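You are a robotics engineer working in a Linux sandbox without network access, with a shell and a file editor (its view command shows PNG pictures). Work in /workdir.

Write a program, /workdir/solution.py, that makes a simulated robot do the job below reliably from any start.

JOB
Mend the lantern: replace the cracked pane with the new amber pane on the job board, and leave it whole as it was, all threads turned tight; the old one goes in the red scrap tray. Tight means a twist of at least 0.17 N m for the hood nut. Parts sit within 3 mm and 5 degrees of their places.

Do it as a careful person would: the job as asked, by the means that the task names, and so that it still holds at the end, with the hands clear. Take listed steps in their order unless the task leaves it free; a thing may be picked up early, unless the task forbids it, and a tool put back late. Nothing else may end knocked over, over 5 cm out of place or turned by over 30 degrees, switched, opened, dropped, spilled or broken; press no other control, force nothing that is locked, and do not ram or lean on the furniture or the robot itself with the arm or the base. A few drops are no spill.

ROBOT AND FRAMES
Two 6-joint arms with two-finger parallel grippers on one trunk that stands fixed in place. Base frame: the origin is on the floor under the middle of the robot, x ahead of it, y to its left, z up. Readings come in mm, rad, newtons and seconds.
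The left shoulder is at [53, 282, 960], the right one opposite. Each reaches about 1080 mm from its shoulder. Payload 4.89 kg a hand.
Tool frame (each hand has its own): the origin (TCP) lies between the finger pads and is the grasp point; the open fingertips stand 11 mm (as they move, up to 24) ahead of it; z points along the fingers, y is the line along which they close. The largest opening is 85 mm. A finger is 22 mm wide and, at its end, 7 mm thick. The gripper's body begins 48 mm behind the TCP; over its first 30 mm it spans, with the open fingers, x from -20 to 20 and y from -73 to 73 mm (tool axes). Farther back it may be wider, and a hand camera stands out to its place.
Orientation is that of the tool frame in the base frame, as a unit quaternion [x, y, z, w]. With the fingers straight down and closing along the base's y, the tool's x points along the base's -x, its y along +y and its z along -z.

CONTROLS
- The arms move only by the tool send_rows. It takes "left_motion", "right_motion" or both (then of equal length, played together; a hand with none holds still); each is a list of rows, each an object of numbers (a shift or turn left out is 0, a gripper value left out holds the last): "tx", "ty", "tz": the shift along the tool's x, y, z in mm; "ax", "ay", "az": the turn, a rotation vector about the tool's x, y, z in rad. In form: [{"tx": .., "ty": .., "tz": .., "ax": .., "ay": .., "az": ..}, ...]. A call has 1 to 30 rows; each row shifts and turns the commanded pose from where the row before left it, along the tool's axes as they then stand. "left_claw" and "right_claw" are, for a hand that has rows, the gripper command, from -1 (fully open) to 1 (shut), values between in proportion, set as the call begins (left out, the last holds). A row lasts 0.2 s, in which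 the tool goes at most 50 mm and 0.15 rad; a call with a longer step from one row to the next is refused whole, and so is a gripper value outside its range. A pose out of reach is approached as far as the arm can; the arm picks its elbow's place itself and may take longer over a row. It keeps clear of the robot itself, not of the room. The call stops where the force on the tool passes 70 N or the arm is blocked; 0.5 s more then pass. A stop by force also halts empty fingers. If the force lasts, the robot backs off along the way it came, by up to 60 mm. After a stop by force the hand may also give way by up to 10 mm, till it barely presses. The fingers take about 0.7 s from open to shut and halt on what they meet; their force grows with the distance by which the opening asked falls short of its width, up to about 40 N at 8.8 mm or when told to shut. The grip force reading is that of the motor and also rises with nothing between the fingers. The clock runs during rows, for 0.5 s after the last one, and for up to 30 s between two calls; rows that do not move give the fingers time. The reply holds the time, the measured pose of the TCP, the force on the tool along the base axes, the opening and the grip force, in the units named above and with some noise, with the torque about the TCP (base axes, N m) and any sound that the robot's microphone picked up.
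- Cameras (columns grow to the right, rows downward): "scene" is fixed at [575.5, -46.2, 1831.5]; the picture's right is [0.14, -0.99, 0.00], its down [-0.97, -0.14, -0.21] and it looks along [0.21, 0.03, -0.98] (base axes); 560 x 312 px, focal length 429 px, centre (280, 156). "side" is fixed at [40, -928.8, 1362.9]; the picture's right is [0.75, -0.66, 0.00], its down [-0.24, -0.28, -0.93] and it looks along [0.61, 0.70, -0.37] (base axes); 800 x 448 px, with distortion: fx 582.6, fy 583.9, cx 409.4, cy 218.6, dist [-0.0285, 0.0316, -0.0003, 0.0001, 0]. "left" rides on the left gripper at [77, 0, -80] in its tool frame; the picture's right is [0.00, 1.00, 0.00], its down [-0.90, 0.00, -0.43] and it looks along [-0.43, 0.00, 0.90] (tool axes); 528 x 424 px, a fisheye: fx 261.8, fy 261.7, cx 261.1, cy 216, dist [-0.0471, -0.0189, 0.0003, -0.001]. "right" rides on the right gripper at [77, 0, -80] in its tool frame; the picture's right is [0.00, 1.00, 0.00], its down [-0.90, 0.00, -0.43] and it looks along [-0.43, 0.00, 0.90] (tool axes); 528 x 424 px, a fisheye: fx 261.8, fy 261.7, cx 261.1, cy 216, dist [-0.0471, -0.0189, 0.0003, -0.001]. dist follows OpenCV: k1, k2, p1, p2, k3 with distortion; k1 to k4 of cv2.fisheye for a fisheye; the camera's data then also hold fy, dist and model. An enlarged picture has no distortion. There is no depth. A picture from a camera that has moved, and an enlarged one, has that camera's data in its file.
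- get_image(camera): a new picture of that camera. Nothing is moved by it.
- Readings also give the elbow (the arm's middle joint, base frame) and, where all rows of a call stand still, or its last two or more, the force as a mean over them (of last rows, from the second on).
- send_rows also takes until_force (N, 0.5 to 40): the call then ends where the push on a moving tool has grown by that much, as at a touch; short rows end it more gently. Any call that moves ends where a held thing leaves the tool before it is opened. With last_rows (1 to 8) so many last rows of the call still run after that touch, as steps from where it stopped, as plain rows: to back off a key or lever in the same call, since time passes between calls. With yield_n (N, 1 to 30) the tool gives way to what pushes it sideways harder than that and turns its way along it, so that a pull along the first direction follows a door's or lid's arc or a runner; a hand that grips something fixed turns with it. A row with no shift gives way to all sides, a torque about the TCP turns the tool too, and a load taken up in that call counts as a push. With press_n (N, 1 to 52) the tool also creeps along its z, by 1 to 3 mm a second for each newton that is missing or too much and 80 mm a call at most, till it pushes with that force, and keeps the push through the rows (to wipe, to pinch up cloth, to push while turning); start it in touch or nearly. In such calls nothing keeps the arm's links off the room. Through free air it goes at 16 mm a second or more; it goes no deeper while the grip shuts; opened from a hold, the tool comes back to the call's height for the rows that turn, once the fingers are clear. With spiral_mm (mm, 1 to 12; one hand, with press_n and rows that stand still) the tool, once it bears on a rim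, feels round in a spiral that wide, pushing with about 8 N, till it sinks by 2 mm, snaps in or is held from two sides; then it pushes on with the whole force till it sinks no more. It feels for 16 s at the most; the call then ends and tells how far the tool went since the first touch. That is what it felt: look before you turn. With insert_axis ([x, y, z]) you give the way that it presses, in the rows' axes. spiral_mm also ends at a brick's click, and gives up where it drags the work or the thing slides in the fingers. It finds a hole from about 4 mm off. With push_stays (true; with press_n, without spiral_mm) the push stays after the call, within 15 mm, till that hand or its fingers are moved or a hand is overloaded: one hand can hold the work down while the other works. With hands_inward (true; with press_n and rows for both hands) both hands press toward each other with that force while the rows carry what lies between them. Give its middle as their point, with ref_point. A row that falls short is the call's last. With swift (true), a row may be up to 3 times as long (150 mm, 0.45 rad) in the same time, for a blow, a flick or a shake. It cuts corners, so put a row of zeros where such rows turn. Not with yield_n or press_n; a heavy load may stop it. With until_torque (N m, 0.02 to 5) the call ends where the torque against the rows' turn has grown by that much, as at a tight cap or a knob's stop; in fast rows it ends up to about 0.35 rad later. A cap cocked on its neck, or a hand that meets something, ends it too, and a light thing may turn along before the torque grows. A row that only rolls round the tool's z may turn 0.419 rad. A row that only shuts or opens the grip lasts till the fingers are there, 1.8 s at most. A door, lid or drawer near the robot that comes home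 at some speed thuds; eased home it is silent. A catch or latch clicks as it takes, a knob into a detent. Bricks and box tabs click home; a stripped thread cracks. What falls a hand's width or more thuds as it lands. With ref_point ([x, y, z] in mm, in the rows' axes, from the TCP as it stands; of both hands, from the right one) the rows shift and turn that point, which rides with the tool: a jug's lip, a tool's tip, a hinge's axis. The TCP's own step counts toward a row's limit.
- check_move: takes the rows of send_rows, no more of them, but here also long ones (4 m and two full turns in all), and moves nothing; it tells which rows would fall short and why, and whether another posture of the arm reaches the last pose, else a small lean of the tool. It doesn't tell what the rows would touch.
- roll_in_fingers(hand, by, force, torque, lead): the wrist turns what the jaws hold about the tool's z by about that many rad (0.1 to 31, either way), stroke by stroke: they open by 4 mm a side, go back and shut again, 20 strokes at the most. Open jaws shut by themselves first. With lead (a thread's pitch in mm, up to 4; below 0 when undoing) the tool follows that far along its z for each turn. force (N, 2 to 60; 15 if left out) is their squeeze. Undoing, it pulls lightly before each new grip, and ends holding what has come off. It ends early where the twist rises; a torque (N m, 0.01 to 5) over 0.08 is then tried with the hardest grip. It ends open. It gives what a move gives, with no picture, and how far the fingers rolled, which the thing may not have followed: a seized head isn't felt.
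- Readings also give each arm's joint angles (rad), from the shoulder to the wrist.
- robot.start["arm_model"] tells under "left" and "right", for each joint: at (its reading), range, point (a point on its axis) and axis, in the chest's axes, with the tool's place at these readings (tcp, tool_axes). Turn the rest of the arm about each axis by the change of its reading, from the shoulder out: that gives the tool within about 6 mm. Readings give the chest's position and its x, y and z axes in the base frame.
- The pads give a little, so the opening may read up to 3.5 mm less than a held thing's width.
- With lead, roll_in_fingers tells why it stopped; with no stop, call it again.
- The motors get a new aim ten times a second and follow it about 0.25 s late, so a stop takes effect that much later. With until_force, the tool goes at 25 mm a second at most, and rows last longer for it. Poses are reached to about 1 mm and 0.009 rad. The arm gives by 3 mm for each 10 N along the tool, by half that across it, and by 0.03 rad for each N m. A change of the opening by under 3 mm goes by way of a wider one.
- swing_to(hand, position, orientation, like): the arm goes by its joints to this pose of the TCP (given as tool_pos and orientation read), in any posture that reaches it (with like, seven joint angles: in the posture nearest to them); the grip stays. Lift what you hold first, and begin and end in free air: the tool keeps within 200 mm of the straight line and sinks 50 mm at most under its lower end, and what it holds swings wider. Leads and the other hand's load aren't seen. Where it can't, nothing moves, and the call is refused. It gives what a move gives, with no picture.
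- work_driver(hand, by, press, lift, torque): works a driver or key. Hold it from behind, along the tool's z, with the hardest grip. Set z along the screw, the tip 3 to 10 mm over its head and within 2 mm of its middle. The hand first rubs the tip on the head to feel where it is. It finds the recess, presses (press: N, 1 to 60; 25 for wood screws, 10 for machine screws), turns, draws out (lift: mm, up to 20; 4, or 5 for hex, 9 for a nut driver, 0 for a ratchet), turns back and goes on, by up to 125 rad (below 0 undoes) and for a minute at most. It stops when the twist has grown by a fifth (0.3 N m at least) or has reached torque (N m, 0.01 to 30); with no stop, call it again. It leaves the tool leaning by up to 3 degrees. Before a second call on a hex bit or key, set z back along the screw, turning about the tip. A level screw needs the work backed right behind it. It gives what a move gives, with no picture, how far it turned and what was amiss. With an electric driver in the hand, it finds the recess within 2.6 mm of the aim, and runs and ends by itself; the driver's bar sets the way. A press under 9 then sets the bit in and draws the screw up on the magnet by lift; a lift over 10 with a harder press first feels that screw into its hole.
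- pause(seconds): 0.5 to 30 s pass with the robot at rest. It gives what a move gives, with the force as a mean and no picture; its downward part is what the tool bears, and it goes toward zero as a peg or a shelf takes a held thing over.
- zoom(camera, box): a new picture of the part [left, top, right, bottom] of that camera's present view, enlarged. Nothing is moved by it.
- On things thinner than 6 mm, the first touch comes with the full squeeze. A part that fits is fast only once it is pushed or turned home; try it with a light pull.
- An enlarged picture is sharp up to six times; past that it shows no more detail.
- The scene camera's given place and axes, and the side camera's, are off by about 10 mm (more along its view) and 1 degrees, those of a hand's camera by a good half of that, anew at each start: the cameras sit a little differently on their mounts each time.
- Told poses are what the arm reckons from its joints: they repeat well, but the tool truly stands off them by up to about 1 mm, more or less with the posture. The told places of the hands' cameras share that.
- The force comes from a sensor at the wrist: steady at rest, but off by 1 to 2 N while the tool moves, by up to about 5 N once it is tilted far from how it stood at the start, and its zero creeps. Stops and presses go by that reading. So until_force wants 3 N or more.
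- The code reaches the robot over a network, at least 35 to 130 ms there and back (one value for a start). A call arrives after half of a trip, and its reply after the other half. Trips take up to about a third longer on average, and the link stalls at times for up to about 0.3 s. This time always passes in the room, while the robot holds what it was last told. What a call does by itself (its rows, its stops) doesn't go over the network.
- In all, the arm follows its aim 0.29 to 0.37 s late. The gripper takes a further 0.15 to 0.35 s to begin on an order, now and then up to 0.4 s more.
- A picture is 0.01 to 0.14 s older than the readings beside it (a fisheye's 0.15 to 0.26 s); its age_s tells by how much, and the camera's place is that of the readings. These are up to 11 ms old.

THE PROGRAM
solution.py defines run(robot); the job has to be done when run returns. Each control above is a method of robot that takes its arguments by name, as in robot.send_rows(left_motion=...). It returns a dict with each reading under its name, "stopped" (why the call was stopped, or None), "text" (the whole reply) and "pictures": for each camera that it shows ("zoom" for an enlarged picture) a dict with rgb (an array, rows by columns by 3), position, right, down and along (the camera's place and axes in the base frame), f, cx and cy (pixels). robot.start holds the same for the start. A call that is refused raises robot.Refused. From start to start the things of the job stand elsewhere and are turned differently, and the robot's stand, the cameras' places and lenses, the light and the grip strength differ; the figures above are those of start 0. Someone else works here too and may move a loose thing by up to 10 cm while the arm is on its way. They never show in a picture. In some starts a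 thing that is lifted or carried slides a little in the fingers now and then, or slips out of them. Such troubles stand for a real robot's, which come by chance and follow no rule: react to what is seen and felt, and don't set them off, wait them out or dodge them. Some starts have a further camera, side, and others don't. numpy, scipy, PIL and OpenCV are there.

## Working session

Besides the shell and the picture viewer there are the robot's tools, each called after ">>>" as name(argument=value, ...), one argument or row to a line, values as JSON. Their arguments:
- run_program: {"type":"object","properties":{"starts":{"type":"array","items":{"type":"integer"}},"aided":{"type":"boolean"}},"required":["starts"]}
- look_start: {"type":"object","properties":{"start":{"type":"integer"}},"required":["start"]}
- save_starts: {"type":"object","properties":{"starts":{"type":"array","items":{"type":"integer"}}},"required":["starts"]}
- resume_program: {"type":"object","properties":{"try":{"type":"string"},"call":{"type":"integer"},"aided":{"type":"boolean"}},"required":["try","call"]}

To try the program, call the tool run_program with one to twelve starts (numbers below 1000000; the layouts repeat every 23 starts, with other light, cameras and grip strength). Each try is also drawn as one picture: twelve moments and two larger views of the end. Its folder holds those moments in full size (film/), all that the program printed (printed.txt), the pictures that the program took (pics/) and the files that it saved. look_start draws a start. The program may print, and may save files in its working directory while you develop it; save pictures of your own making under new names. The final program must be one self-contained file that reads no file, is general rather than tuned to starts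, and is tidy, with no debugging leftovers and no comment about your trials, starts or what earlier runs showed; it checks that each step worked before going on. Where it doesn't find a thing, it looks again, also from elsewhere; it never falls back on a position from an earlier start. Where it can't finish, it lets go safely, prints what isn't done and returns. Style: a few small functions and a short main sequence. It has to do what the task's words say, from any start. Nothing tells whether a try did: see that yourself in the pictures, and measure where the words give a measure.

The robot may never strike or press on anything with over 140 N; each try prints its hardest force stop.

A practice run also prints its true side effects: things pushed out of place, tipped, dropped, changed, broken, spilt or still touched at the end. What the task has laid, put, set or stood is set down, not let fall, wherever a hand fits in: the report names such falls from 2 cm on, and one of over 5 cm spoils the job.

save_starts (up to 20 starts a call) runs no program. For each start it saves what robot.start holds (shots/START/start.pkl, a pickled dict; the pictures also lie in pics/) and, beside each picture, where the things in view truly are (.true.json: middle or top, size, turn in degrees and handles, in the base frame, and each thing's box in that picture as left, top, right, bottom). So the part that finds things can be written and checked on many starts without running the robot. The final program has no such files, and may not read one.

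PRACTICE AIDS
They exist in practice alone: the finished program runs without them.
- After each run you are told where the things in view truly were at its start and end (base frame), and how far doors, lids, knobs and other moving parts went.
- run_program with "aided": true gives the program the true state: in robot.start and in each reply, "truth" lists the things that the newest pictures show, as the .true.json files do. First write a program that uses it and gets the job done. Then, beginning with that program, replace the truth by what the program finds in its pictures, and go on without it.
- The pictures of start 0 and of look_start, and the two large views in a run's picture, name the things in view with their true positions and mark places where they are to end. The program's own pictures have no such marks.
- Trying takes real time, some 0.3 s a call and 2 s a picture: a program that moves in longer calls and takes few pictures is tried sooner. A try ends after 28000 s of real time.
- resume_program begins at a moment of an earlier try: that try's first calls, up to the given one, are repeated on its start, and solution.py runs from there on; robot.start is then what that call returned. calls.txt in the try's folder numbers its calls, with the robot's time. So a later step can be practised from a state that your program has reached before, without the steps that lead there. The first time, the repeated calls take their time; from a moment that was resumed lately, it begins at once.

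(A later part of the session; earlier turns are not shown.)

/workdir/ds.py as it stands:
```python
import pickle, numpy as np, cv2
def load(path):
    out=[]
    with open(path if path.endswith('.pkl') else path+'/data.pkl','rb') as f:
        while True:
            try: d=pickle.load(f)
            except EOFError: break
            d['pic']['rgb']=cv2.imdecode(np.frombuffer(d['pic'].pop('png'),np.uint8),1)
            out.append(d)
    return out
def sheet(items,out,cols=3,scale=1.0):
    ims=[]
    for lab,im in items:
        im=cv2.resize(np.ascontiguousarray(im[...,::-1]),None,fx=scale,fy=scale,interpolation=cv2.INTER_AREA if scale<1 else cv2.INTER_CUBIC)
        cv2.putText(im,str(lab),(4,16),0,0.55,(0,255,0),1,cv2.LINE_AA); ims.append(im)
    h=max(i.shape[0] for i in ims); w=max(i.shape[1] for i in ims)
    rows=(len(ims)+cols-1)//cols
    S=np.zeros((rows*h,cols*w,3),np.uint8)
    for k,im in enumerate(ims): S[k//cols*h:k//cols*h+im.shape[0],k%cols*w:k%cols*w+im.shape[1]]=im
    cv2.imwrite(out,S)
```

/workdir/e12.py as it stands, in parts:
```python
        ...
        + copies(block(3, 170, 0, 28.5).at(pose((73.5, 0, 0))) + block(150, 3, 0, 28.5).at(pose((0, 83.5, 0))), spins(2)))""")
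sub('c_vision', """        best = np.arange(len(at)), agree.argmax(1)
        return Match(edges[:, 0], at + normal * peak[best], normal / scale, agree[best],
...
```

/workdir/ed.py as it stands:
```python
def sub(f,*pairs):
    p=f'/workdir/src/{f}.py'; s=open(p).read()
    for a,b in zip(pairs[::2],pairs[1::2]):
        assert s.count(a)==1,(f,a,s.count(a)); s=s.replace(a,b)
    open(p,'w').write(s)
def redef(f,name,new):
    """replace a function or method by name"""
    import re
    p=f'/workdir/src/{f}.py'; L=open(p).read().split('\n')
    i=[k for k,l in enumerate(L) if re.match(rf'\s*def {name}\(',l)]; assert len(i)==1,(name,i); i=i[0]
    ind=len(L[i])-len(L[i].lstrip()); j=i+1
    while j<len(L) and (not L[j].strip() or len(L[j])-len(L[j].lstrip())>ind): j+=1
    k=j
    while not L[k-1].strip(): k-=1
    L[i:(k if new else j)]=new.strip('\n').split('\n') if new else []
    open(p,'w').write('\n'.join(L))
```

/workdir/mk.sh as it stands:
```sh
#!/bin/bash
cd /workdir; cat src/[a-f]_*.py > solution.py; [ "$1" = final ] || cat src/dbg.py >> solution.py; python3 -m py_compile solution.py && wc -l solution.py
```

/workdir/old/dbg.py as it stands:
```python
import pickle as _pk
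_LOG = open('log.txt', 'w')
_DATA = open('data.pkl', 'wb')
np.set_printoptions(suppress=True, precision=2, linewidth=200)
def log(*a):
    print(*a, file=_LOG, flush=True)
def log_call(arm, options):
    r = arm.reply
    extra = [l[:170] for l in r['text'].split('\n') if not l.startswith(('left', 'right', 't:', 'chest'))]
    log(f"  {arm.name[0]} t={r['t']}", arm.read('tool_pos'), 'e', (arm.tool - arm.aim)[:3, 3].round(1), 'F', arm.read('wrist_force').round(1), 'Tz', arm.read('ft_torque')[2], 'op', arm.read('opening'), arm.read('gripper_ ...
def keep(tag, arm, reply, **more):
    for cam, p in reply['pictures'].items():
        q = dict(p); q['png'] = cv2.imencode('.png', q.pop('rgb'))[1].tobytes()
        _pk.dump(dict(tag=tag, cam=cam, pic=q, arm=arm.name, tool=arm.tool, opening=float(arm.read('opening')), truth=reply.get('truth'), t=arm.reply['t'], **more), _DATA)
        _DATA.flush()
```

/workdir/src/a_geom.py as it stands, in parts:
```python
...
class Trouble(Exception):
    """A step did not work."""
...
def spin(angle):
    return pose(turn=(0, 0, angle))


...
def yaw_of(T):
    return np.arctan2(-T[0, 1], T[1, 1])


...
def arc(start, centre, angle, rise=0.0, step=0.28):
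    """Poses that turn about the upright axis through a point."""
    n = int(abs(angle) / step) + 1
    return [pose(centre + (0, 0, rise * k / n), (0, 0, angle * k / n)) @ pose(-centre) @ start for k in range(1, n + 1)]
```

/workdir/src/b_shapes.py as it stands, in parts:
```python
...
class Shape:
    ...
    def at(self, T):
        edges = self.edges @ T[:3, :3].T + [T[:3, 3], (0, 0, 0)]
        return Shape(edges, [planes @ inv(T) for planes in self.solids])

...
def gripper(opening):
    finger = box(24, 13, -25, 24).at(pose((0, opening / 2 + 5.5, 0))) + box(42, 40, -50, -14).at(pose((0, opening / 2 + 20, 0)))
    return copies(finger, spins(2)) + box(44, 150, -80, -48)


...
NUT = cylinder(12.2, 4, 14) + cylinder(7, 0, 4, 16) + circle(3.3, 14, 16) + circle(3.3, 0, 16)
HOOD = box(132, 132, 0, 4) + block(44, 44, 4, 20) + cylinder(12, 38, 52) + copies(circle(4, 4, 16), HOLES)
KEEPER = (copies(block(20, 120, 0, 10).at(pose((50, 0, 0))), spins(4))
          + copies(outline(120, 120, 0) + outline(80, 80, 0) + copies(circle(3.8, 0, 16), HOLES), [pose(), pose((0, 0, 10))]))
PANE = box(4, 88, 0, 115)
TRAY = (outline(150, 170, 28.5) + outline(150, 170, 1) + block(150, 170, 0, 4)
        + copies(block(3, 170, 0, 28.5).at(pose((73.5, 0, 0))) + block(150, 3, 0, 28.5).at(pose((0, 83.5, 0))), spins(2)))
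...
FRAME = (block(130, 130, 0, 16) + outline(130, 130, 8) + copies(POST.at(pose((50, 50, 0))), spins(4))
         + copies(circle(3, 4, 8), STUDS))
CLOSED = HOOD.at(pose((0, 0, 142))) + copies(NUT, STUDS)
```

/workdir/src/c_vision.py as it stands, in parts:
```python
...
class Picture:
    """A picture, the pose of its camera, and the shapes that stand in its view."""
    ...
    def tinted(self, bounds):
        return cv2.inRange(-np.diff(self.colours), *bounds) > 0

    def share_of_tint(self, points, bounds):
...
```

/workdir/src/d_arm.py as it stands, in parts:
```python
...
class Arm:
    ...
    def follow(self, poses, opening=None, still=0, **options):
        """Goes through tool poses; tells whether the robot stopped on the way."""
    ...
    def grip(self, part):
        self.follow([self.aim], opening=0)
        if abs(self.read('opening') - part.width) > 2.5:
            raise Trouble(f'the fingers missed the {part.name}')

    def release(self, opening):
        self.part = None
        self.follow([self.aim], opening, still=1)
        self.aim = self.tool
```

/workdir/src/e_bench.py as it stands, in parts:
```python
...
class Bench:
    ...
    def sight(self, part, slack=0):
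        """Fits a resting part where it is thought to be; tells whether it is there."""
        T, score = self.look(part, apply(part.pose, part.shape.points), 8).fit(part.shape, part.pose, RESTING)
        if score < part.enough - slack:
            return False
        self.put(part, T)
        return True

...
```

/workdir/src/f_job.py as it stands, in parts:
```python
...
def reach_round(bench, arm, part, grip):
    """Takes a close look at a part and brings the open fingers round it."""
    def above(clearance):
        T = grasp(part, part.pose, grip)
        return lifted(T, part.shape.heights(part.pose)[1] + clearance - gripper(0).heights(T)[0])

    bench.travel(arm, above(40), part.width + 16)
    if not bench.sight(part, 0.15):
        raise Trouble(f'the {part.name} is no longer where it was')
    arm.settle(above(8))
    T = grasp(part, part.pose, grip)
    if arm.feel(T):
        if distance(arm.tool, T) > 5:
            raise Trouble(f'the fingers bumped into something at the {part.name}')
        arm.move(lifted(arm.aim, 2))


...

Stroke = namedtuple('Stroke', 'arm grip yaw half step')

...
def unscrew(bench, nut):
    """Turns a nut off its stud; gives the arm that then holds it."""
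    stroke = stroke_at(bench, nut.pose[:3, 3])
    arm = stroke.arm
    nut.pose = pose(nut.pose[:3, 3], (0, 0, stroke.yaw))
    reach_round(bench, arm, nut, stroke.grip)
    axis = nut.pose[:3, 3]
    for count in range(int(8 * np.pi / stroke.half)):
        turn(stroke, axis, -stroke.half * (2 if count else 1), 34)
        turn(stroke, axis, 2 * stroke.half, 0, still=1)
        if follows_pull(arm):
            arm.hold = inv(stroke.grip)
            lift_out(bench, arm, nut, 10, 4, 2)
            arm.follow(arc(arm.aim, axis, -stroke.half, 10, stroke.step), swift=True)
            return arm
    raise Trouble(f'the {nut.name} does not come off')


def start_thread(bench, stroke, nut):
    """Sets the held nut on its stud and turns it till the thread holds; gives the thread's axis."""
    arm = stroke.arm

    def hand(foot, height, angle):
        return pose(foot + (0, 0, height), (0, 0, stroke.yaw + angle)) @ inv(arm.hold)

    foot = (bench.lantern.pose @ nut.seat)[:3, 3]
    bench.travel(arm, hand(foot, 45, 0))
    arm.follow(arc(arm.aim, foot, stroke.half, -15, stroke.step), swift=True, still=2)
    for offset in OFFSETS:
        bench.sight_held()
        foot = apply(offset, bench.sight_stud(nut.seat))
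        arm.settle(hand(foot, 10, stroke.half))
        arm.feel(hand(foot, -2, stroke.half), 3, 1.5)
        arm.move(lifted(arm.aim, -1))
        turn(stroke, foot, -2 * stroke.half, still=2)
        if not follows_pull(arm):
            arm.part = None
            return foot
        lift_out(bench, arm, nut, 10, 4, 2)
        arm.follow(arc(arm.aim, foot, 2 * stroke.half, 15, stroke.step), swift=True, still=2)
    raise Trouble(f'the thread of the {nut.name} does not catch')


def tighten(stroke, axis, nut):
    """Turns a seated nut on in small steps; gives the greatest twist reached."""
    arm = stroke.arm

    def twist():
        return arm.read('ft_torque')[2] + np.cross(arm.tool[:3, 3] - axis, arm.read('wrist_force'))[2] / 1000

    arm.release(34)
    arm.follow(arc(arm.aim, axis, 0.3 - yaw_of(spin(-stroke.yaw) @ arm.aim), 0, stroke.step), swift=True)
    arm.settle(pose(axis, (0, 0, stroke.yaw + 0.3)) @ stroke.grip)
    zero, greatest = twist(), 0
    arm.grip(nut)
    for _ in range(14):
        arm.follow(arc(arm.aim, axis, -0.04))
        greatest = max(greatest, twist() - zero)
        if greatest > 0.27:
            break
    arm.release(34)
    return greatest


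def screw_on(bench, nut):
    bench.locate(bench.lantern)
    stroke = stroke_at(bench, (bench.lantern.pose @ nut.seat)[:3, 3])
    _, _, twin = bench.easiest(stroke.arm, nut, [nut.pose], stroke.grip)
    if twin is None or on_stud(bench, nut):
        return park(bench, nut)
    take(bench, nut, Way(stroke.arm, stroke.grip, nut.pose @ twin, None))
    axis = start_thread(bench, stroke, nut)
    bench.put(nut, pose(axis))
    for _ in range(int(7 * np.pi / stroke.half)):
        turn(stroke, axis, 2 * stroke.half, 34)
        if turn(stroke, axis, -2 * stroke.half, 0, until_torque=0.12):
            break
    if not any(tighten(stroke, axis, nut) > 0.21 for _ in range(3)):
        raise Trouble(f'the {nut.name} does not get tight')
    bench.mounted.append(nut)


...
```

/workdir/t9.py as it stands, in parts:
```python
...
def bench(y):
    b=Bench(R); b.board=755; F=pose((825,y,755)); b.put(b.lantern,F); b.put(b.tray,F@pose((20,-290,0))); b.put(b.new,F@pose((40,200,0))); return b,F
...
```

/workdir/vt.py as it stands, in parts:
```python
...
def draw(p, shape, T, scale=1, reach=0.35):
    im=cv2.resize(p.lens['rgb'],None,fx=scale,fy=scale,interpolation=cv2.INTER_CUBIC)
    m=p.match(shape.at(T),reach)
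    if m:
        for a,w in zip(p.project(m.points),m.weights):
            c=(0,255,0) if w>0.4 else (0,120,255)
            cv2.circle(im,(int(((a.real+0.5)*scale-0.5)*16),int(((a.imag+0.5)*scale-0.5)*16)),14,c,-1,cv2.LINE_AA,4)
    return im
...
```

```bash
cd /workdir; grep -h -A1 '(tint 0.[123]' runs/021*/log.txt | cut -c1-150 | grep -v '^--' | head -12; grep -H 'sight cracked' runs/021*/log.txt | cut -c1-150 | sed -n '2~2p' | head -12; grep -H 'identify new pane' runs/021*/log.txt | cut -c1-170 | sed -n '1~2p'|head -12; cat > pv.py <<'E'
"""pv.py run:n:name ... draws the fitted pose (as of the next picture) on picture n"""
from vt import *
SH={'lantern':FRAME+CLOSED,'near nut':NUT,'far nut':NUT,'hood':HOOD,'keeper':KEEPER,'cracked pane':PANE,'new pane':PANE,'scrap tray':TRAY}
ims=[]; cache_={}
for a in sys.argv[1:]:
    run,n,*name=a.split(':'); n=int(n)
    D=cache_.setdefault(run,None) or load('runs/'+run); cache_[run]=D
    d=D[n-1]; p=Picture(d['pic'],d['tool']@d['camera'],gripper(round(d['opening'])).at(d['tool']))
    im=d['pic']['rgb']
    if name:
        nm=[k for k in SH if name[0] in k][0]; T=D[min(n,len(D)-1)]['poses'][nm]
        if T is not None: im=draw(p,SH[nm],T)
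    ims.append((a,cv2.resize(im,None,fx=480/im.shape[1],fy=480/im.shape[1],interpolation=cv2.INTER_AREA)))
sheet(ims,'v/a.png',min(3,len(ims)))
E
```

```text
  (tint 0.23
  identify near nut True #26 0.93 0.87 0.87 0.47 [696.3  77.7 755.6   0.    0.  -17.6] -> [696.9  77.2 755.5   0.    0.    0. ] err [-0.1 -0.8  0.5] t
  (tint 0.39
  identify keeper True #36 0.70 0.70 0.69 0.48 [708.7 197.6 755.6   0.    0.  180. ] -> [ 708.6  197.8  755.6    0.1   -0.  -179.3] err [-0.4 -0.2  0.
  (tint 0.23
  identify near nut True #68 0.93 0.88 0.88 0.53 [696.9  77.2 755.5   0.    0.    0. ] -> [697.   77.5 755.5   0.    0.    0. ] err [ 0.  -0.5  0.5] t
  (tint 0.31
  identify far nut True #75 0.95 0.88 0.86 0.55 [710.7 -80.3 755.5   0.    0.   -0. ] -> [710.2 -80.1 755.5  -0.    0.    0. ] err [-0.8 -0.1  0.5] ty
  (tint 0.24
  identify far nut True #21 0.94 0.88 0.88 0.57 [ 710.  -130.4  755.     0.     0.    13.2] -> [ 711.6 -130.4  755.     0.     0.     0. ] err [-0.4 -
  (tint 0.22
  identify near nut True #26 0.96 0.87 0.86 0.56 [695.4  29.6 755.    0.    0.  -21.2] -> [696.   29.5 755.   -0.    0.    0. ] err [-1.  -0.5 -0. ] t
runs/021_start0/log.txt:  sight cracked pane True #40 0.51 [777.   47.7 771.2  -0.5   0.3 179.8] err [ 0.7 -0.1  0.7] tyaw -90.0 tilt 0
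runs/021_start1/log.txt:  sight cracked pane True #43 0.46 [775.9  -1.  770.9  -0.3   0.1 179.8] err [0.8 0.1 0.4] tyaw -90.0 tilt 0
runs/021_start10/log.txt:  sight cracked pane True #40 0.50 [ 775.4   -1.4  770.9    0.1   -0.1 -180. ] err [ 0.3 -0.3  0.4] tyaw -90.0 tilt 0
runs/021_start11/log.txt:  sight cracked pane True #40 0.37 [776.   -0.4 771.1  -0.4   0.1 179.6] err [0.8 0.6 0.6] tyaw -90.0 tilt 0
runs/021_start12/log.txt:  sight cracked pane True #40 0.41 [776.1  -0.2 772.4  -0.8   0.1 179.6] err [0.5 0.9 1.9] tyaw -90.0 tilt 0
runs/021_start2/log.txt:  sight cracked pane True #40 0.39 [775.8  -1.3 770.6  -0.5   0.  179.9] err [ 0.5 -0.3  0.1] tyaw -90.0 tilt 0
runs/021_start20/log.txt:  sight cracked pane True #43 0.42 [775.1 100.7 770.7   0.   -0.3  -0.3] err [-0.2  0.6  0.2] tyaw -90.0 tilt 0
runs/021_start4/log.txt:  sight cracked pane True #40 0.44 [775.8  -1.  770.8  -0.7   0.2 179.6] err [0.4 0.1 0.3] tyaw -90.0 tilt 0
runs/021_start5/log.txt:  sight cracked pane True #39 0.43 [ 776.2   -0.8  771.     0.4   -0.1 -179.3] err [-0.   0.2  0.5] tyaw -90.0 tilt 0
runs/021_start6/log.txt:  sight cracked pane True #40 0.42 [775.6   0.1 770.7  -0.4  -0.2 179.8] err [0.4 1.  0.2] tyaw -90.0 tilt 0
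runs/021_start8/log.txt:  sight cracked pane True #40 0.42 [776.   -1.  771.2  -0.4  -0.1 179.6] err [ 0.8 -0.   0.7] tyaw -90.0 tilt 0
runs/021_start9/log.txt:  sight cracked pane True #39 0.49 [775.8 -49.8 771.   -0.7  -0.  179.5] err [0.4 0.2 0.5] tyaw -90.0 tilt 0
runs/021_start0/log.txt:  identify new pane True #8 0.78 0.77 0.69 [868.2 246.8 755.5   0.    0.    0. ] -> [865.5 249.3 755.5  -0.    0.    0.4] err [ 0.5 -0.6  1. ] tya
runs/021_start1/log.txt:  identify new pane True #8 0.71 0.53 0.50 [868.1 201.8 755.    0.    0.   -6. ] -> [867.  201.1 755.   -0.    0.   -4.3] err [2.1 1.1 0.5] tyaw -
runs/021_start10/log.txt:  identify new pane True #8 0.75 0.70 0.68 [867.6 200.8 755.1   0.    0.    0. ] -> [865.2 200.5 755.   -0.    0.    1.2] err [0.2 0.6 0.5] tyaw 
runs/021_start11/log.txt:  identify new pane True #8 0.76 0.68 0.62 [867.  197.  755.3   0.    0.    0. ] -> [865.2 199.5 755.3   0.   -0.   -0.3] err [ 0.2 -0.5  0.8] ty
runs/021_start12/log.txt:  identify new pane True #8 0.63 0.56 0.50 [864.8 202.3 756.9   0.    0.   -6. ] -> [865.9 200.2 756.9  -0.   -0.    0.4] err [0.9 0.2 2.4] tyaw 
runs/021_start2/log.txt:  identify new pane True #8 0.80 0.77 0.67 [868.3 201.5 754.9   0.    0.   -6. ] -> [866.7 199.5 754.9   0.1  -0.    0. ] err [ 1.7 -0.5  0.4] tya
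runs/021_start20/log.txt:  identify new pane True #8 0.76 0.76 0.69 [866.  300.5 754.9   0.    0.    0. ] -> [865.7 300.4 754.9   0.1  -0.    0. ] err [0.7 0.3 0.4] tyaw 
runs/021_start4/log.txt:  identify new pane True #8 0.80 0.77 0.68 [869.3 197.1 755.1   0.    0.    0. ] -> [865.3 199.7 755.1   0.    0.    0. ] err [ 0.3 -0.3  0.6] tya
runs/021_start5/log.txt:  identify new pane True #8 0.77 0.77 0.71 0.52 [863.7 197.2 755.3   0.    0.    6. ] -> [865.1 200.  755.3   0.   -0.    0.1] err [0.1 0.  0.8] t
runs/021_start6/log.txt:  identify new pane True #8 0.76 0.74 0.65 [863.2 197.6 754.9   0.    0.    6. ] -> [865.6 199.8 754.9   0.   -0.    0.2] err [ 0.6 -0.2  0.4] tya
runs/021_start8/log.txt:  identify new pane True #8 0.52 0.49 0.48 [865.8 200.9 755.5   0.    0.   -6. ] -> [866.7 200.4 755.5   0.   -0.   -5.1] err [1.7 0.3 1. ] tyaw -
runs/021_start9/log.txt:  identify new pane True #8 0.76 0.76 0.65 0.52 [869.  149.4 755.4   0.    0.    0. ] -> [865.4 150.3 755.4   0.   -0.    0.1] err [0.4 0.3 0.9] t
```

```bash
cd /workdir; python3 pv.py 021_start0:26 021_start11:40:cracked 021_start8:8:new 021_start11:38:cracked 021_start1:21 021_start0:36
```

```text
(no output)
```

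View /workdir/v/a.png

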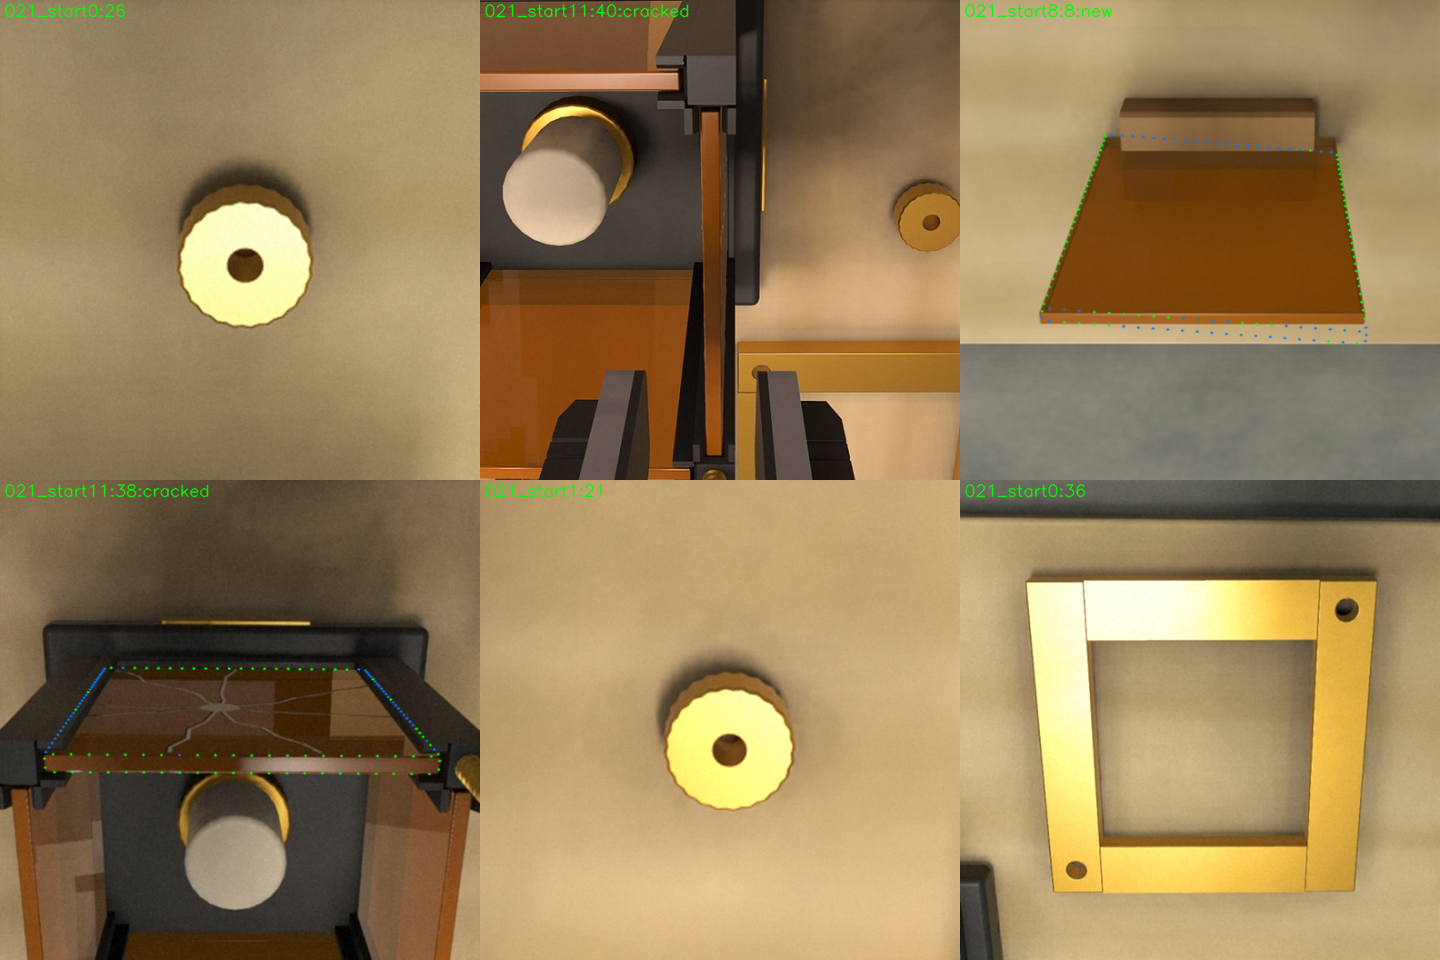

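```bash
cd /workdir; cat > e15.py <<'E'
from ed import *
sub('c_vision', """        return cv2.inRange(-np.diff(self.colours), *bounds) > 0
""", """        \"\"\"Which pixels have a tint, or glare that may hide it.\"\"\"
        return (cv2.inRange(-np.diff(self.colours), *bounds) > 0) | (self.lens['rgb'][..., 1] > 240)
""")
sub('f_job', "bench.sight(part, 0.15)", "bench.sight(part, 0.2)")
redef('f_job', 'turn', '''
def turn(stroke, axis, to, rise=0, opening=None, **options):
    """Swings the hand about a thread's axis, to an angle from mid stroke; a rise of None follows the thread."""
    arm = stroke.arm
    angle = to - yaw_of(spin(-stroke.yaw) @ arm.aim)
    rise = PITCH * angle / (2 * np.pi) if rise is None else rise
    step = 0.28 if 'until_torque' in options else stroke.step
    return arm.follow([arm.aim] + arc(arm.aim, axis, angle, rise, step), opening, swift=True, **options)
''')
sub('f_job', "Stroke = namedtuple(", "PITCH = 1.0\nStroke = namedtuple(",
"""    for count in range(int(8 * np.pi / stroke.half)):
        turn(stroke, axis, -stroke.half * (2 if count else 1), 34)
        turn(stroke, axis, 2 * stroke.half, 0, still=1)
""", """    for _ in range(int(8 * np.pi / stroke.half)):
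        turn(stroke, axis, -stroke.half, opening=34)
        turn(stroke, axis, stroke.half, None, opening=0, still=1)
""",
"            arm.follow(arc(arm.aim, axis, -stroke.half, 10, stroke.step), swift=True)\n", "            turn(stroke, axis, 0, 10)\n",
"    arm.follow(arc(arm.aim, foot, stroke.half, -15, stroke.step), swift=True, still=2)\n", "    turn(stroke, foot, stroke.half, -15, still=2)\n",
"        turn(stroke, foot, -2 * stroke.half, still=2)\n", "        turn(stroke, foot, -stroke.half, None, still=2)\n",
"        arm.follow(arc(arm.aim, foot, 2 * stroke.half, 15, stroke.step), swift=True, still=2)\n", "        turn(stroke, foot, stroke.half, 15, still=2)\n",
"    arm.follow(arc(arm.aim, axis, 0.3 - yaw_of(spin(-stroke.yaw) @ arm.aim), 0, stroke.step), swift=True)\n", "    turn(stroke, axis, 0.3)\n",
"""    for _ in range(int(7 * np.pi / stroke.half)):
        turn(stroke, axis, 2 * stroke.half, 34)
        if turn(stroke, axis, -2 * stroke.half, 0, until_torque=0.12):
            break
    if not any(tighten(stroke, axis, nut) > 0.21 for _ in range(3)):
        raise Trouble(f'the {nut.name} does not get tight')
    bench.mounted.append(nut)
""", """    for _ in range(int(8 * np.pi / stroke.half)):
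        turn(stroke, axis, stroke.half, opening=34)
        seated = turn(stroke, axis, -stroke.half, None, opening=0, until_torque=0.12)
        if seated and tighten(stroke, axis, nut) > 0.21:
            return bench.mounted.append(nut)
    raise Trouble(f'the {nut.name} does not get tight')
""")
E
python3 e15.py; ./mk.sh; grep -h -B14 'twist' runs/021_start2/log.txt | cut -c1-140 | tail -32
```

```text
1154 solution.py
    l t=639.3 n=6 [775.7, 49.1, 926.2] F [0.0, -0.7, -0.4] Tz 0.0 op 34.3 {'swift': 1.0} 
    l t=640.6 n=3 [775.8, 49.2, 926.2] F [0.0, -1.0, 0.0] Tz -0.01 op 34.3  
    l t=641.9 n=3 [775.7, 49.1, 927.2] F [0.1, -1.3, -0.7] Tz -0.03 op 34.3  
    l t=643.1 n=1 [775.0, 48.9, 926.9] F [0.0, -1.3, -0.4] Tz -0.03 op 24.7 {'t_claw': 1.0} 
    l t=644.0 n=1 [775.1, 48.9, 926.9] F [0.3, -1.0, -0.4] Tz 0.1 op 24.7  
    l t=644.9 n=1 [775.1, 48.9, 926.9] F [-0.1, -0.6, -0.2] Tz 0.04 op 24.4  
    l t=645.8 n=1 [775.1, 49.0, 926.9] F [-0.1, -1.0, -0.5] Tz 0.11 op 24.4  
    l t=646.7 n=1 [775.1, 49.0, 926.9] F [-0.1, -0.9, -0.7] Tz 0.15 op 24.4  
    l t=647.6 n=1 [775.1, 49.0, 926.9] F [0.3, -0.5, -0.1] Tz 0.16 op 23.9  
    l t=648.4 n=1 [775.1, 49.1, 926.9] F [-0.4, -0.7, 0.1] Tz 0.16 op 23.9  
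    l t=649.3 n=1 [775.1, 49.1, 926.9] F [0.2, -1.4, -0.1] Tz 0.23 op 23.9  
    l t=650.2 n=1 [775.3, 49.1, 926.9] F [0.5, -1.7, -0.4] Tz 0.2 op 23.9  
    l t=651.1 n=1 [775.3, 49.1, 926.9] F [0.3, -1.1, -0.2] Tz 0.31 op 23.9  
    l t=652.6 n=2 [775.3, 49.1, 926.8] F [0.2, -0.7, -0.4] Tz 0.0 op 34.3 {'t_claw': 0.2} 
  twist 0.3404991388798426
--
    r t=779.1 n=1 [872.9, -53.4, 928.9] F [1.6, -3.0, -0.2] Tz 0.02 op 23.9 {'t_claw': 1.0} 
    r t=780.0 n=1 [872.8, -53.3, 928.8] F [2.3, -3.0, 0.5] Tz 0.1 op 23.9  
    r t=780.8 n=1 [872.6, -53.2, 928.8] F [3.7, -2.9, 1.6] Tz 0.18 op 23.9  
    r t=781.7 n=1 [872.5, -53.1, 928.8] F [4.7, -3.2, 0.3] Tz 0.17 op 23.9  
    r t=782.6 n=1 [872.2, -52.8, 928.8] F [4.7, -4.0, -0.7] Tz 0.18 op 23.9  
    r t=783.5 n=1 [872.2, -52.6, 928.8] F [4.5, -2.6, -0.4] Tz 0.2 op 23.9  
    r t=784.4 n=1 [872.1, -52.5, 928.8] F [3.8, -2.2, 0.2] Tz 0.21 op 23.9  
    r t=785.4 n=1 [872.0, -52.5, 928.8] F [4.6, -2.6, 0.6] Tz 0.21 op 23.9  
    r t=786.2 n=1 [871.9, -52.3, 928.8] F [0.9, -4.2, 0.6] Tz 0.24 op 23.9  
    r t=787.1 n=1 [872.1, -52.1, 928.8] F [1.1, -4.7, -0.2] Tz 0.29 op 24.4  
    r t=788.0 n=1 [872.1, -52.0, 928.8] F [1.1, -5.1, -0.3] Tz 0.28 op 24.4  
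    r t=788.9 n=1 [872.0, -51.9, 928.8] F [0.7, -4.2, -0.2] Tz 0.29 op 24.4  
    r t=789.8 n=1 [872.0, -51.7, 928.7] F [1.0, -4.3, -0.4] Tz 0.31 op 24.4  
    r t=791.3 n=2 [871.0, -51.2, 928.6] F [0.4, -0.6, -1.3] Tz 0.01 op 34.3 {'t_claw': 0.2} 
  twist 0.2824382503255679
```

```bash
cd /workdir; cat > e16.py <<'E'
from ed import *
sub('f_job', '''gives the greatest twist reached."""''', '''gives the twist that the last steps took."""''',
"""    zero, greatest = twist(), 0
    arm.grip(nut)
    for _ in range(14):
        arm.follow(arc(arm.aim, axis, -0.04))
        greatest = max(greatest, twist() - zero)
        if greatest > 0.27:
            break
    arm.release(34)
    return greatest
""", """    zero, twists = twist(), [0, 0]
    arm.grip(nut)
    while len(twists) < 18 and np.mean(twists[-3:]) < 0.25:
        arm.follow(arc(arm.aim, axis, -0.04))
        twists.append(twist() - zero)
    arm.release(34)
    return np.mean(twists[-3:])
""", "tighten(stroke, axis, nut) > 0.21", "tighten(stroke, axis, nut) > 0.22")
E
python3 e16.py; ./mk.sh
```

```text
1152 solution.py
```

>>> run_program(
  starts=[40,41,42,43,44,45,46,47,48,49,53,55],
)

```text
start 40: the program ran to its end; ended at 828 s after 391 calls; force stops 0; side effects: none; picture: runs/022_start40/film.png
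truly, at the start (base frame, mm): amber pane middle [865.0, 300.0, 812.0], turned -90.0 degrees; amber pane middle [825.0, 50.0, 828.0], turned 0.0 degrees; amber pane middle [825.0, 150.0, 828.0], turned 0.0 degrees; brass keeper middle [825.0, 100.0, 892.0], turned -90.0 degrees; lantern hood middle [825.0, 100.0, 923.0], turned -90.0 degrees; hood nut middle [775.0, 150.0, 908.0], turned -90.0 degrees; hood nut middle [875.0, 50.0, 908.0], turned -90.0 degrees; cracked pane middle [775.0, 100.0, 828.0], turned -90.0 degrees; red scrap tray top [845.0, -190.0, 759.0], turned -90.0 degrees; scrap tray middle [845.0, -190.0, 770.0], turned -90.0 degrees
truly, at the end (base frame, mm): amber pane middle [774.0, 100.0, 828.0], turned -91.0 degrees; amber pane middle [823.0, 50.0, 828.0], turned -1.0 degrees; amber pane middle [874.0, 99.0, 828.0], turned -91.0 degrees; amber pane middle [825.0, 150.0, 828.0], turned -1.0 degrees; brass keeper middle [825.0, 100.0, 892.0], turned -91.0 degrees; lantern hood middle [825.0, 99.0, 923.0], turned -91.0 degrees; hood nut middle [775.0, 151.0, 908.0], turned -60.0 degrees; hood nut middle [873.0, 49.0, 908.0], turned 8.0 degrees; cracked pane middle [848.0, -165.0, 761.0], turned -180.0 degrees; red scrap tray top [845.0, -189.0, 759.0], turned -90.0 degrees
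twist 0.26
twist 0.27
The lantern is mended.
t 828.4 pics 79 cpu 48

start 41: the program ran to its end; ended at 809 s after 386 calls; force stops 0; side effects: none; picture: runs/022_start41/film.png
truly, at the start (base frame, mm): amber pane middle [865.0, 150.0, 812.0], turned -90.0 degrees; amber pane middle [825.0, -100.0, 828.0], turned 0.0 degrees; brass keeper middle [825.0, -50.0, 892.0], turned -90.0 degrees; lantern hood middle [825.0, -50.0, 923.0], turned -90.0 degrees; hood nut middle [775.0, 0.0, 908.0], turned -90.0 degrees; hood nut middle [875.0, -100.0, 908.0], turned -90.0 degrees; cracked pane middle [775.0, -50.0, 828.0], turned -90.0 degrees; red scrap tray top [845.0, -340.0, 759.0], turned -90.0 degrees; scrap tray middle [845.0, -340.0, 770.0], turned -90.0 degrees
truly, at the end (base frame, mm): amber pane middle [775.0, -51.0, 828.0], turned -90.0 degrees; amber pane middle [825.0, -100.0, 828.0], turned 0.0 degrees; amber pane middle [875.0, -51.0, 828.0], turned -90.0 degrees; amber pane middle [826.0, 0.0, 828.0], turned 0.0 degrees; brass keeper middle [825.0, -50.0, 892.0], turned -90.0 degrees; lantern hood middle [826.0, -51.0, 923.0], turned -91.0 degrees; hood nut middle [776.0, 0.0, 908.0], turned -53.0 degrees; hood nut middle [875.0, -101.0, 908.0], turned -3.0 degrees; cracked pane middle [847.0, -364.0, 761.0], turned -180.0 degrees; red scrap tray top [845.0, -340.0, 759.0], turned -90.0 degrees; scrap tray middle [845.0, -340.0, 770.0], turned -90.0 degrees
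twist 0.28
twist 0.27
The lantern is mended.
t 808.7 pics 78 cpu 46

start 42: the program ran to its end; ended at 826 s after 394 calls; force stops 0; side effects: none; picture: runs/022_start42/film.png
truly, at the start (base frame, mm): amber pane middle [865.0, 200.0, 812.0], turned -90.0 degrees; amber pane middle [825.0, -50.0, 828.0], turned 0.0 degrees; amber pane middle [825.0, 50.0, 828.0], turned 0.0 degrees; brass keeper middle [825.0, 0.0, 892.0], turned -90.0 degrees; lantern hood middle [825.0, 0.0, 923.0], turned -90.0 degrees; hood nut middle [775.0, 50.0, 908.0], turned -90.0 degrees; hood nut middle [875.0, -50.0, 908.0], turned -90.0 degrees; cracked pane middle [775.0, 0.0, 828.0], turned -90.0 degrees; red scrap tray top [845.0, -290.0, 759.0], turned -90.0 degrees
truly, at the end (base frame, mm): amber pane middle [776.0, -1.0, 828.0], turned -90.0 degrees; amber pane middle [825.0, -51.0, 828.0], turned 0.0 degrees; amber pane middle [875.0, -1.0, 828.0], turned -90.0 degrees; amber pane middle [825.0, 49.0, 828.0], turned 0.0 degrees; brass keeper middle [825.0, -1.0, 892.0], turned -90.0 degrees; lantern hood middle [826.0, -1.0, 923.0], turned -90.0 degrees; hood nut middle [775.0, 49.0, 908.0], turned -70.0 degrees; hood nut middle [875.0, -51.0, 908.0], turned 3.0 degrees; cracked pane middle [844.0, -314.0, 761.0], turned 180.0 degrees; red scrap tray top [845.0, -290.0, 759.0], turned -90.0 degrees; scrap tray middle [845.0, -290.0, 770.0], turned -90.0 degrees
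twist 0.26
twist 0.25
The lantern is mended.
t 826.4 pics 79 cpu 48

start 43: the program ran to its end; ended at 804 s after 383 calls; force stops 0; side effects: none; picture: runs/022_start43/film.png
truly, at the start (base frame, mm): amber pane middle [865.0, 300.0, 812.0], turned -90.0 degrees; amber pane middle [825.0, 50.0, 828.0], turned 0.0 degrees; brass keeper middle [825.0, 100.0, 892.0], turned -90.0 degrees; lantern hood middle [825.0, 100.0, 923.0], turned -90.0 degrees; hood nut middle [775.0, 150.0, 908.0], turned -90.0 degrees; hood nut middle [875.0, 50.0, 908.0], turned -90.0 degrees; cracked pane middle [775.0, 100.0, 828.0], turned -90.0 degrees; red scrap tray top [845.0, -190.0, 759.0], turned -90.0 degrees
truly, at the end (base frame, mm): amber pane middle [774.0, 100.0, 828.0], turned -90.0 degrees; amber pane middle [824.0, 49.0, 828.0], turned 0.0 degrees; amber pane middle [874.0, 99.0, 828.0], turned -90.0 degrees; amber pane middle [824.0, 149.0, 828.0], turned 0.0 degrees; brass keeper middle [824.0, 99.0, 892.0], turned -90.0 degrees; lantern hood middle [825.0, 99.0, 923.0], turned -90.0 degrees; hood nut middle [774.0, 150.0, 908.0], turned -58.0 degrees; hood nut middle [874.0, 49.0, 908.0], turned -103.0 degrees; cracked pane middle [846.0, -165.0, 761.0], turned 180.0 degrees; red scrap tray top [845.0, -189.0, 759.0], turned -90.0 degrees
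twist 0.26
twist 0.25
The lantern is mended.
t 803.7 pics 79 cpu 48

start 44: the program ran to its end; ended at 816 s after 384 calls; force stops 0; side effects: none; picture: runs/022_start44/film.png
truly, at the start (base frame, mm): amber pane middle [865.0, 200.0, 812.0], turned -90.0 degrees; amber pane middle [825.0, -50.0, 828.0], turned 0.0 degrees; amber pane middle [825.0, 50.0, 828.0], turned 0.0 degrees; brass keeper middle [825.0, 0.0, 892.0], turned -90.0 degrees; lantern hood middle [825.0, 0.0, 923.0], turned -90.0 degrees; hood nut middle [775.0, 50.0, 908.0], turned -90.0 degrees; hood nut middle [875.0, -50.0, 908.0], turned -90.0 degrees; cracked pane middle [775.0, 0.0, 828.0], turned -90.0 degrees; red scrap tray top [845.0, -290.0, 759.0], turned -90.0 degrees
truly, at the end (base frame, mm): amber pane middle [775.0, -2.0, 828.0], turned -90.0 degrees; amber pane middle [825.0, -51.0, 828.0], turned 0.0 degrees; amber pane middle [875.0, -1.0, 828.0], turned -90.0 degrees; amber pane middle [825.0, 49.0, 828.0], turned 0.0 degrees; brass keeper middle [825.0, -2.0, 892.0], turned -90.0 degrees; lantern hood middle [825.0, -2.0, 923.0], turned -90.0 degrees; hood nut middle [775.0, 49.0, 908.0], turned -71.0 degrees; hood nut middle [875.0, -52.0, 908.0], turned 6.0 degrees; cracked pane middle [846.0, -315.0, 761.0], turned 180.0 degrees; red scrap tray top [845.0, -290.0, 759.0], turned -90.0 degrees; scrap tray middle [845.0, -290.0, 770.0], turned -90.0 degrees
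twist 0.27
twist 0.26
The lantern is mended.
t 816.2 pics 79 cpu 50

start 45: the program ran to its end; ended at 793 s after 387 calls; force stops 0; side effects: none; picture: runs/022_start45/film.png
truly, at the start (base frame, mm): amber pane middle [865.0, 200.0, 812.0], turned -90.0 degrees; amber pane middle [825.0, -50.0, 828.0], turned 0.0 degrees; amber pane middle [825.0, 50.0, 828.0], turned 0.0 degrees; brass keeper middle [825.0, 0.0, 892.0], turned -90.0 degrees; lantern hood middle [825.0, 0.0, 923.0], turned -90.0 degrees; hood nut middle [775.0, 50.0, 908.0], turned -90.0 degrees; hood nut middle [875.0, -50.0, 908.0], turned -90.0 degrees; cracked pane middle [775.0, 0.0, 828.0], turned -90.0 degrees; red scrap tray top [845.0, -290.0, 759.0], turned -90.0 degrees
truly, at the end (base frame, mm): amber pane middle [775.0, 0.0, 828.0], turned -90.0 degrees; amber pane middle [825.0, -51.0, 828.0], turned 0.0 degrees; amber pane middle [875.0, -1.0, 828.0], turned -90.0 degrees; amber pane middle [825.0, 49.0, 828.0], turned 0.0 degrees; brass keeper middle [825.0, -2.0, 892.0], turned -91.0 degrees; lantern hood middle [826.0, -1.0, 923.0], turned -90.0 degrees; hood nut middle [775.0, 49.0, 908.0], turned -71.0 degrees; hood nut middle [875.0, -51.0, 908.0], turned 6.0 degrees; cracked pane middle [846.0, -315.0, 761.0], turned -180.0 degrees; red scrap tray top [845.0, -291.0, 759.0], turned -90.0 degrees; scrap tray middle [845.0, -291.0, 770.0], turned -90.0 degrees
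twist 0.27
twist 0.26
The lantern is mended.
t 792.8 pics 78 cpu 47

start 46: the program ran to its end; ended at 840 s after 389 calls; force stops 0; side effects: none; picture: runs/022_start46/film.png
truly, at the start (base frame, mm): amber pane middle [865.0, 250.0, 812.0], turned -90.0 degrees; amber pane middle [825.0, 0.0, 828.0], turned 0.0 degrees; amber pane middle [825.0, 100.0, 828.0], turned 0.0 degrees; brass keeper middle [825.0, 50.0, 892.0], turned -90.0 degrees; lantern hood middle [825.0, 50.0, 923.0], turned -90.0 degrees; hood nut middle [775.0, 100.0, 908.0], turned -90.0 degrees; hood nut middle [875.0, 0.0, 908.0], turned -90.0 degrees; cracked pane middle [775.0, 50.0, 828.0], turned -90.0 degrees; red scrap tray top [845.0, -240.0, 759.0], turned -90.0 degrees; scrap tray middle [845.0, -240.0, 770.0], turned -90.0 degrees
truly, at the end (base frame, mm): amber pane middle [775.0, 46.0, 828.0], turned -90.0 degrees; amber pane middle [825.0, -3.0, 828.0], turned 1.0 degrees; amber pane middle [874.0, 48.0, 828.0], turned -89.0 degrees; amber pane middle [824.0, 97.0, 828.0], turned 1.0 degrees; brass keeper middle [825.0, 48.0, 892.0], turned -89.0 degrees; lantern hood middle [824.0, 46.0, 923.0], turned -89.0 degrees; hood nut middle [774.0, 96.0, 908.0], turned -61.0 degrees; hood nut middle [875.0, -3.0, 908.0], turned -127.0 degrees; cracked pane middle [847.0, -265.0, 761.0], turned 180.0 degrees; red scrap tray top [845.0, -240.0, 759.0], turned -90.0 degrees
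no hand can get at the cracked pane
twist 0.25
twist 0.27
The lantern is mended.
t 840.4 pics 81 cpu 49

start 47: the program ran to its end; ended at 813 s after 387 calls; force stops 0; side effects: none; picture: runs/022_start47/film.png
truly, at the start (base frame, mm): amber pane middle [865.0, 200.0, 812.0], turned -90.0 degrees; amber pane middle [825.0, -50.0, 828.0], turned 0.0 degrees; amber pane middle [825.0, 50.0, 828.0], turned 0.0 degrees; brass keeper middle [825.0, 0.0, 892.0], turned -90.0 degrees; lantern hood middle [825.0, 0.0, 923.0], turned -90.0 degrees; hood nut middle [775.0, 50.0, 908.0], turned -90.0 degrees; hood nut middle [875.0, -50.0, 908.0], turned -90.0 degrees; cracked pane middle [775.0, 0.0, 828.0], turned -90.0 degrees; red scrap tray top [845.0, -290.0, 759.0], turned -90.0 degrees
truly, at the end (base frame, mm): amber pane middle [775.0, -2.0, 828.0], turned -90.0 degrees; amber pane middle [825.0, -53.0, 828.0], turned 0.0 degrees; amber pane middle [875.0, -3.0, 828.0], turned -90.0 degrees; amber pane middle [826.0, 48.0, 828.0], turned -1.0 degrees; brass keeper middle [825.0, -2.0, 892.0], turned -90.0 degrees; lantern hood middle [826.0, -2.0, 923.0], turned -90.0 degrees; hood nut middle [776.0, 48.0, 908.0], turned -69.0 degrees; hood nut middle [875.0, -53.0, 908.0], turned 3.0 degrees; cracked pane middle [847.0, -315.0, 761.0], turned 180.0 degrees; red scrap tray top [845.0, -291.0, 759.0], turned -90.0 degrees; scrap tray middle [845.0, -291.0, 770.0], turned -90.0 degrees
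twist 0.26
twist 0.26
The lantern is mended.
t 813.2 pics 78 cpu 47

start 48: the program ran to its end; ended at 1021 s after 513 calls; force stops 0; side effects: none; picture: runs/022_start48/film.png
truly, at the start (base frame, mm): amber pane middle [865.0, 200.0, 812.0], turned -90.0 degrees; amber pane middle [825.0, -50.0, 828.0], turned 0.0 degrees; amber pane middle [825.0, 50.0, 828.0], turned 0.0 degrees; brass keeper middle [825.0, 0.0, 892.0], turned -90.0 degrees; lantern hood middle [825.0, 0.0, 923.0], turned -90.0 degrees; hood nut middle [775.0, 50.0, 908.0], turned -90.0 degrees; hood nut middle [875.0, -50.0, 908.0], turned -90.0 degrees; cracked pane middle [775.0, 0.0, 828.0], turned -90.0 degrees; red scrap tray top [845.0, -290.0, 759.0], turned -90.0 degrees
truly, at the end (base frame, mm): amber pane middle [775.0, -2.0, 828.0], turned -90.0 degrees; amber pane middle [826.0, -51.0, 828.0], turned 0.0 degrees; amber pane middle [825.0, 49.0, 828.0], turned 0.0 degrees; brass keeper middle [826.0, -1.0, 892.0], turned -90.0 degrees; lantern hood middle [826.0, -1.0, 923.0], turned -90.0 degrees; hood nut middle [908.0, -192.0, 767.0], turned -38.0 degrees; hood nut middle [710.0, -129.0, 762.0], turned -49.0 degrees; cracked pane middle [845.0, -315.0, 761.0], turned 180.0 degrees; red scrap tray top [845.0, -291.0, 759.0], turned -90.0 degrees; lantern frame middle [825.0, -1.0, 830.0], turned -90.0 degrees; job board middle [795.0, 0.0, 755.0], turned -90.0 degrees; scrap tray middle [845.0, -291.0, 770.0], turned -90.0 degrees
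the fingers missed the near nut
the near nut slipped out of the fingers
the near nut slipped out of the fingers
cannot find the near nut
cannot find the near nut
cannot find the near nut
giving up; not done: screw_on near nut, screw_on far nut
t 1021.1 pics 186 cpu 120

start 49: the program ran to its end; ended at 873 s after 423 calls; force stops 0; side effects: none; picture: runs/022_start49/film.png
truly, at the start (base frame, mm): amber pane middle [865.0, 250.0, 812.0], turned -90.0 degrees; amber pane middle [825.0, 0.0, 828.0], turned 0.0 degrees; amber pane middle [825.0, 100.0, 828.0], turned 0.0 degrees; brass keeper middle [825.0, 50.0, 892.0], turned -90.0 degrees; lantern hood middle [825.0, 50.0, 923.0], turned -90.0 degrees; hood nut middle [775.0, 100.0, 908.0], turned -90.0 degrees; hood nut middle [875.0, 0.0, 908.0], turned -90.0 degrees; cracked pane middle [775.0, 50.0, 828.0], turned -90.0 degrees; red scrap tray top [845.0, -240.0, 759.0], turned -90.0 degrees
truly, at the end (base frame, mm): amber pane middle [775.0, 48.0, 828.0], turned -90.0 degrees; amber pane middle [825.0, -2.0, 828.0], turned 0.0 degrees; amber pane middle [875.0, 48.0, 828.0], turned -90.0 degrees; amber pane middle [825.0, 98.0, 828.0], turned 0.0 degrees; brass keeper middle [825.0, 48.0, 892.0], turned -90.0 degrees; lantern hood middle [825.0, 48.0, 923.0], turned -90.0 degrees; hood nut middle [775.0, 98.0, 908.0], turned -65.0 degrees; hood nut middle [875.0, -2.0, 908.0], turned -121.0 degrees; cracked pane middle [845.0, -264.0, 761.0], turned 180.0 degrees; red scrap tray top [845.0, -240.0, 759.0], turned -90.0 degrees; scrap tray middle [845.0, -240.0, 770.0], turned -90.0 degrees
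twist 0.29
twist 0.08
twist 0.25
The lantern is mended.
t 873.2 pics 81 cpu 52

start 53: the program ran to its end; ended at 806 s after 383 calls; force stops 0; side effects: none; picture: runs/022_start53/film.png
truly, at the start (base frame, mm): amber pane middle [865.0, 150.0, 812.0], turned -90.0 degrees; amber pane middle [825.0, -100.0, 828.0], turned 0.0 degrees; amber pane middle [825.0, 0.0, 828.0], turned 0.0 degrees; brass keeper middle [825.0, -50.0, 892.0], turned -90.0 degrees; lantern hood middle [825.0, -50.0, 923.0], turned -90.0 degrees; hood nut middle [775.0, 0.0, 908.0], turned -90.0 degrees; hood nut middle [875.0, -100.0, 908.0], turned -90.0 degrees; cracked pane middle [775.0, -50.0, 828.0], turned -90.0 degrees; red scrap tray top [845.0, -340.0, 759.0], turned -90.0 degrees
truly, at the end (base frame, mm): amber pane middle [775.0, -51.0, 828.0], turned -90.0 degrees; amber pane middle [825.0, -101.0, 828.0], turned 0.0 degrees; amber pane middle [875.0, -51.0, 828.0], turned -90.0 degrees; amber pane middle [825.0, -1.0, 828.0], turned 0.0 degrees; brass keeper middle [825.0, -51.0, 892.0], turned -91.0 degrees; lantern hood middle [825.0, -50.0, 923.0], turned -90.0 degrees; hood nut middle [775.0, 0.0, 908.0], turned -52.0 degrees; hood nut middle [875.0, -101.0, 908.0], turned -15.0 degrees; cracked pane middle [845.0, -364.0, 761.0], turned -180.0 degrees; red scrap tray top [845.0, -340.0, 759.0], turned -90.0 degrees; scrap tray middle [845.0, -340.0, 770.0], turned -90.0 degrees
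twist 0.26
twist 0.26
The lantern is mended.
t 806.2 pics 79 cpu 46

start 55: the program ran to its end; ended at 864 s after 394 calls; force stops 0; side effects: none; picture: runs/022_start55/film.png
truly, at the start (base frame, mm): amber pane middle [865.0, 150.0, 812.0], turned -90.0 degrees; amber pane middle [825.0, -100.0, 828.0], turned 0.0 degrees; amber pane middle [825.0, 0.0, 828.0], turned 0.0 degrees; brass keeper middle [825.0, -50.0, 892.0], turned -90.0 degrees; lantern hood middle [825.0, -50.0, 923.0], turned -90.0 degrees; hood nut middle [775.0, 0.0, 908.0], turned -90.0 degrees; hood nut middle [875.0, -100.0, 908.0], turned -90.0 degrees; cracked pane middle [775.0, -50.0, 828.0], turned -90.0 degrees; red scrap tray top [845.0, -340.0, 759.0], turned -90.0 degrees; scrap tray middle [845.0, -340.0, 770.0], turned -90.0 degrees
truly, at the end (base frame, mm): amber pane middle [774.0, -53.0, 828.0], turned -90.0 degrees; amber pane middle [825.0, -102.0, 828.0], turned 0.0 degrees; brass keeper middle [825.0, -51.0, 892.0], turned -90.0 degrees; lantern hood middle [824.0, -52.0, 923.0], turned -89.0 degrees; hood nut middle [774.0, -2.0, 908.0], turned -53.0 degrees; hood nut middle [875.0, -102.0, 908.0], turned 2.0 degrees; cracked pane middle [846.0, -364.0, 761.0], turned 180.0 degrees; red scrap tray top [845.0, -340.0, 759.0], turned -90.0 degrees; scrap tray middle [845.0, -340.0, 770.0], turned -90.0 degrees
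no hand can get at the near nut
twist 0.26
twist 0.25
The lantern is mended.
t 864.5 pics 81 cpu 70
```

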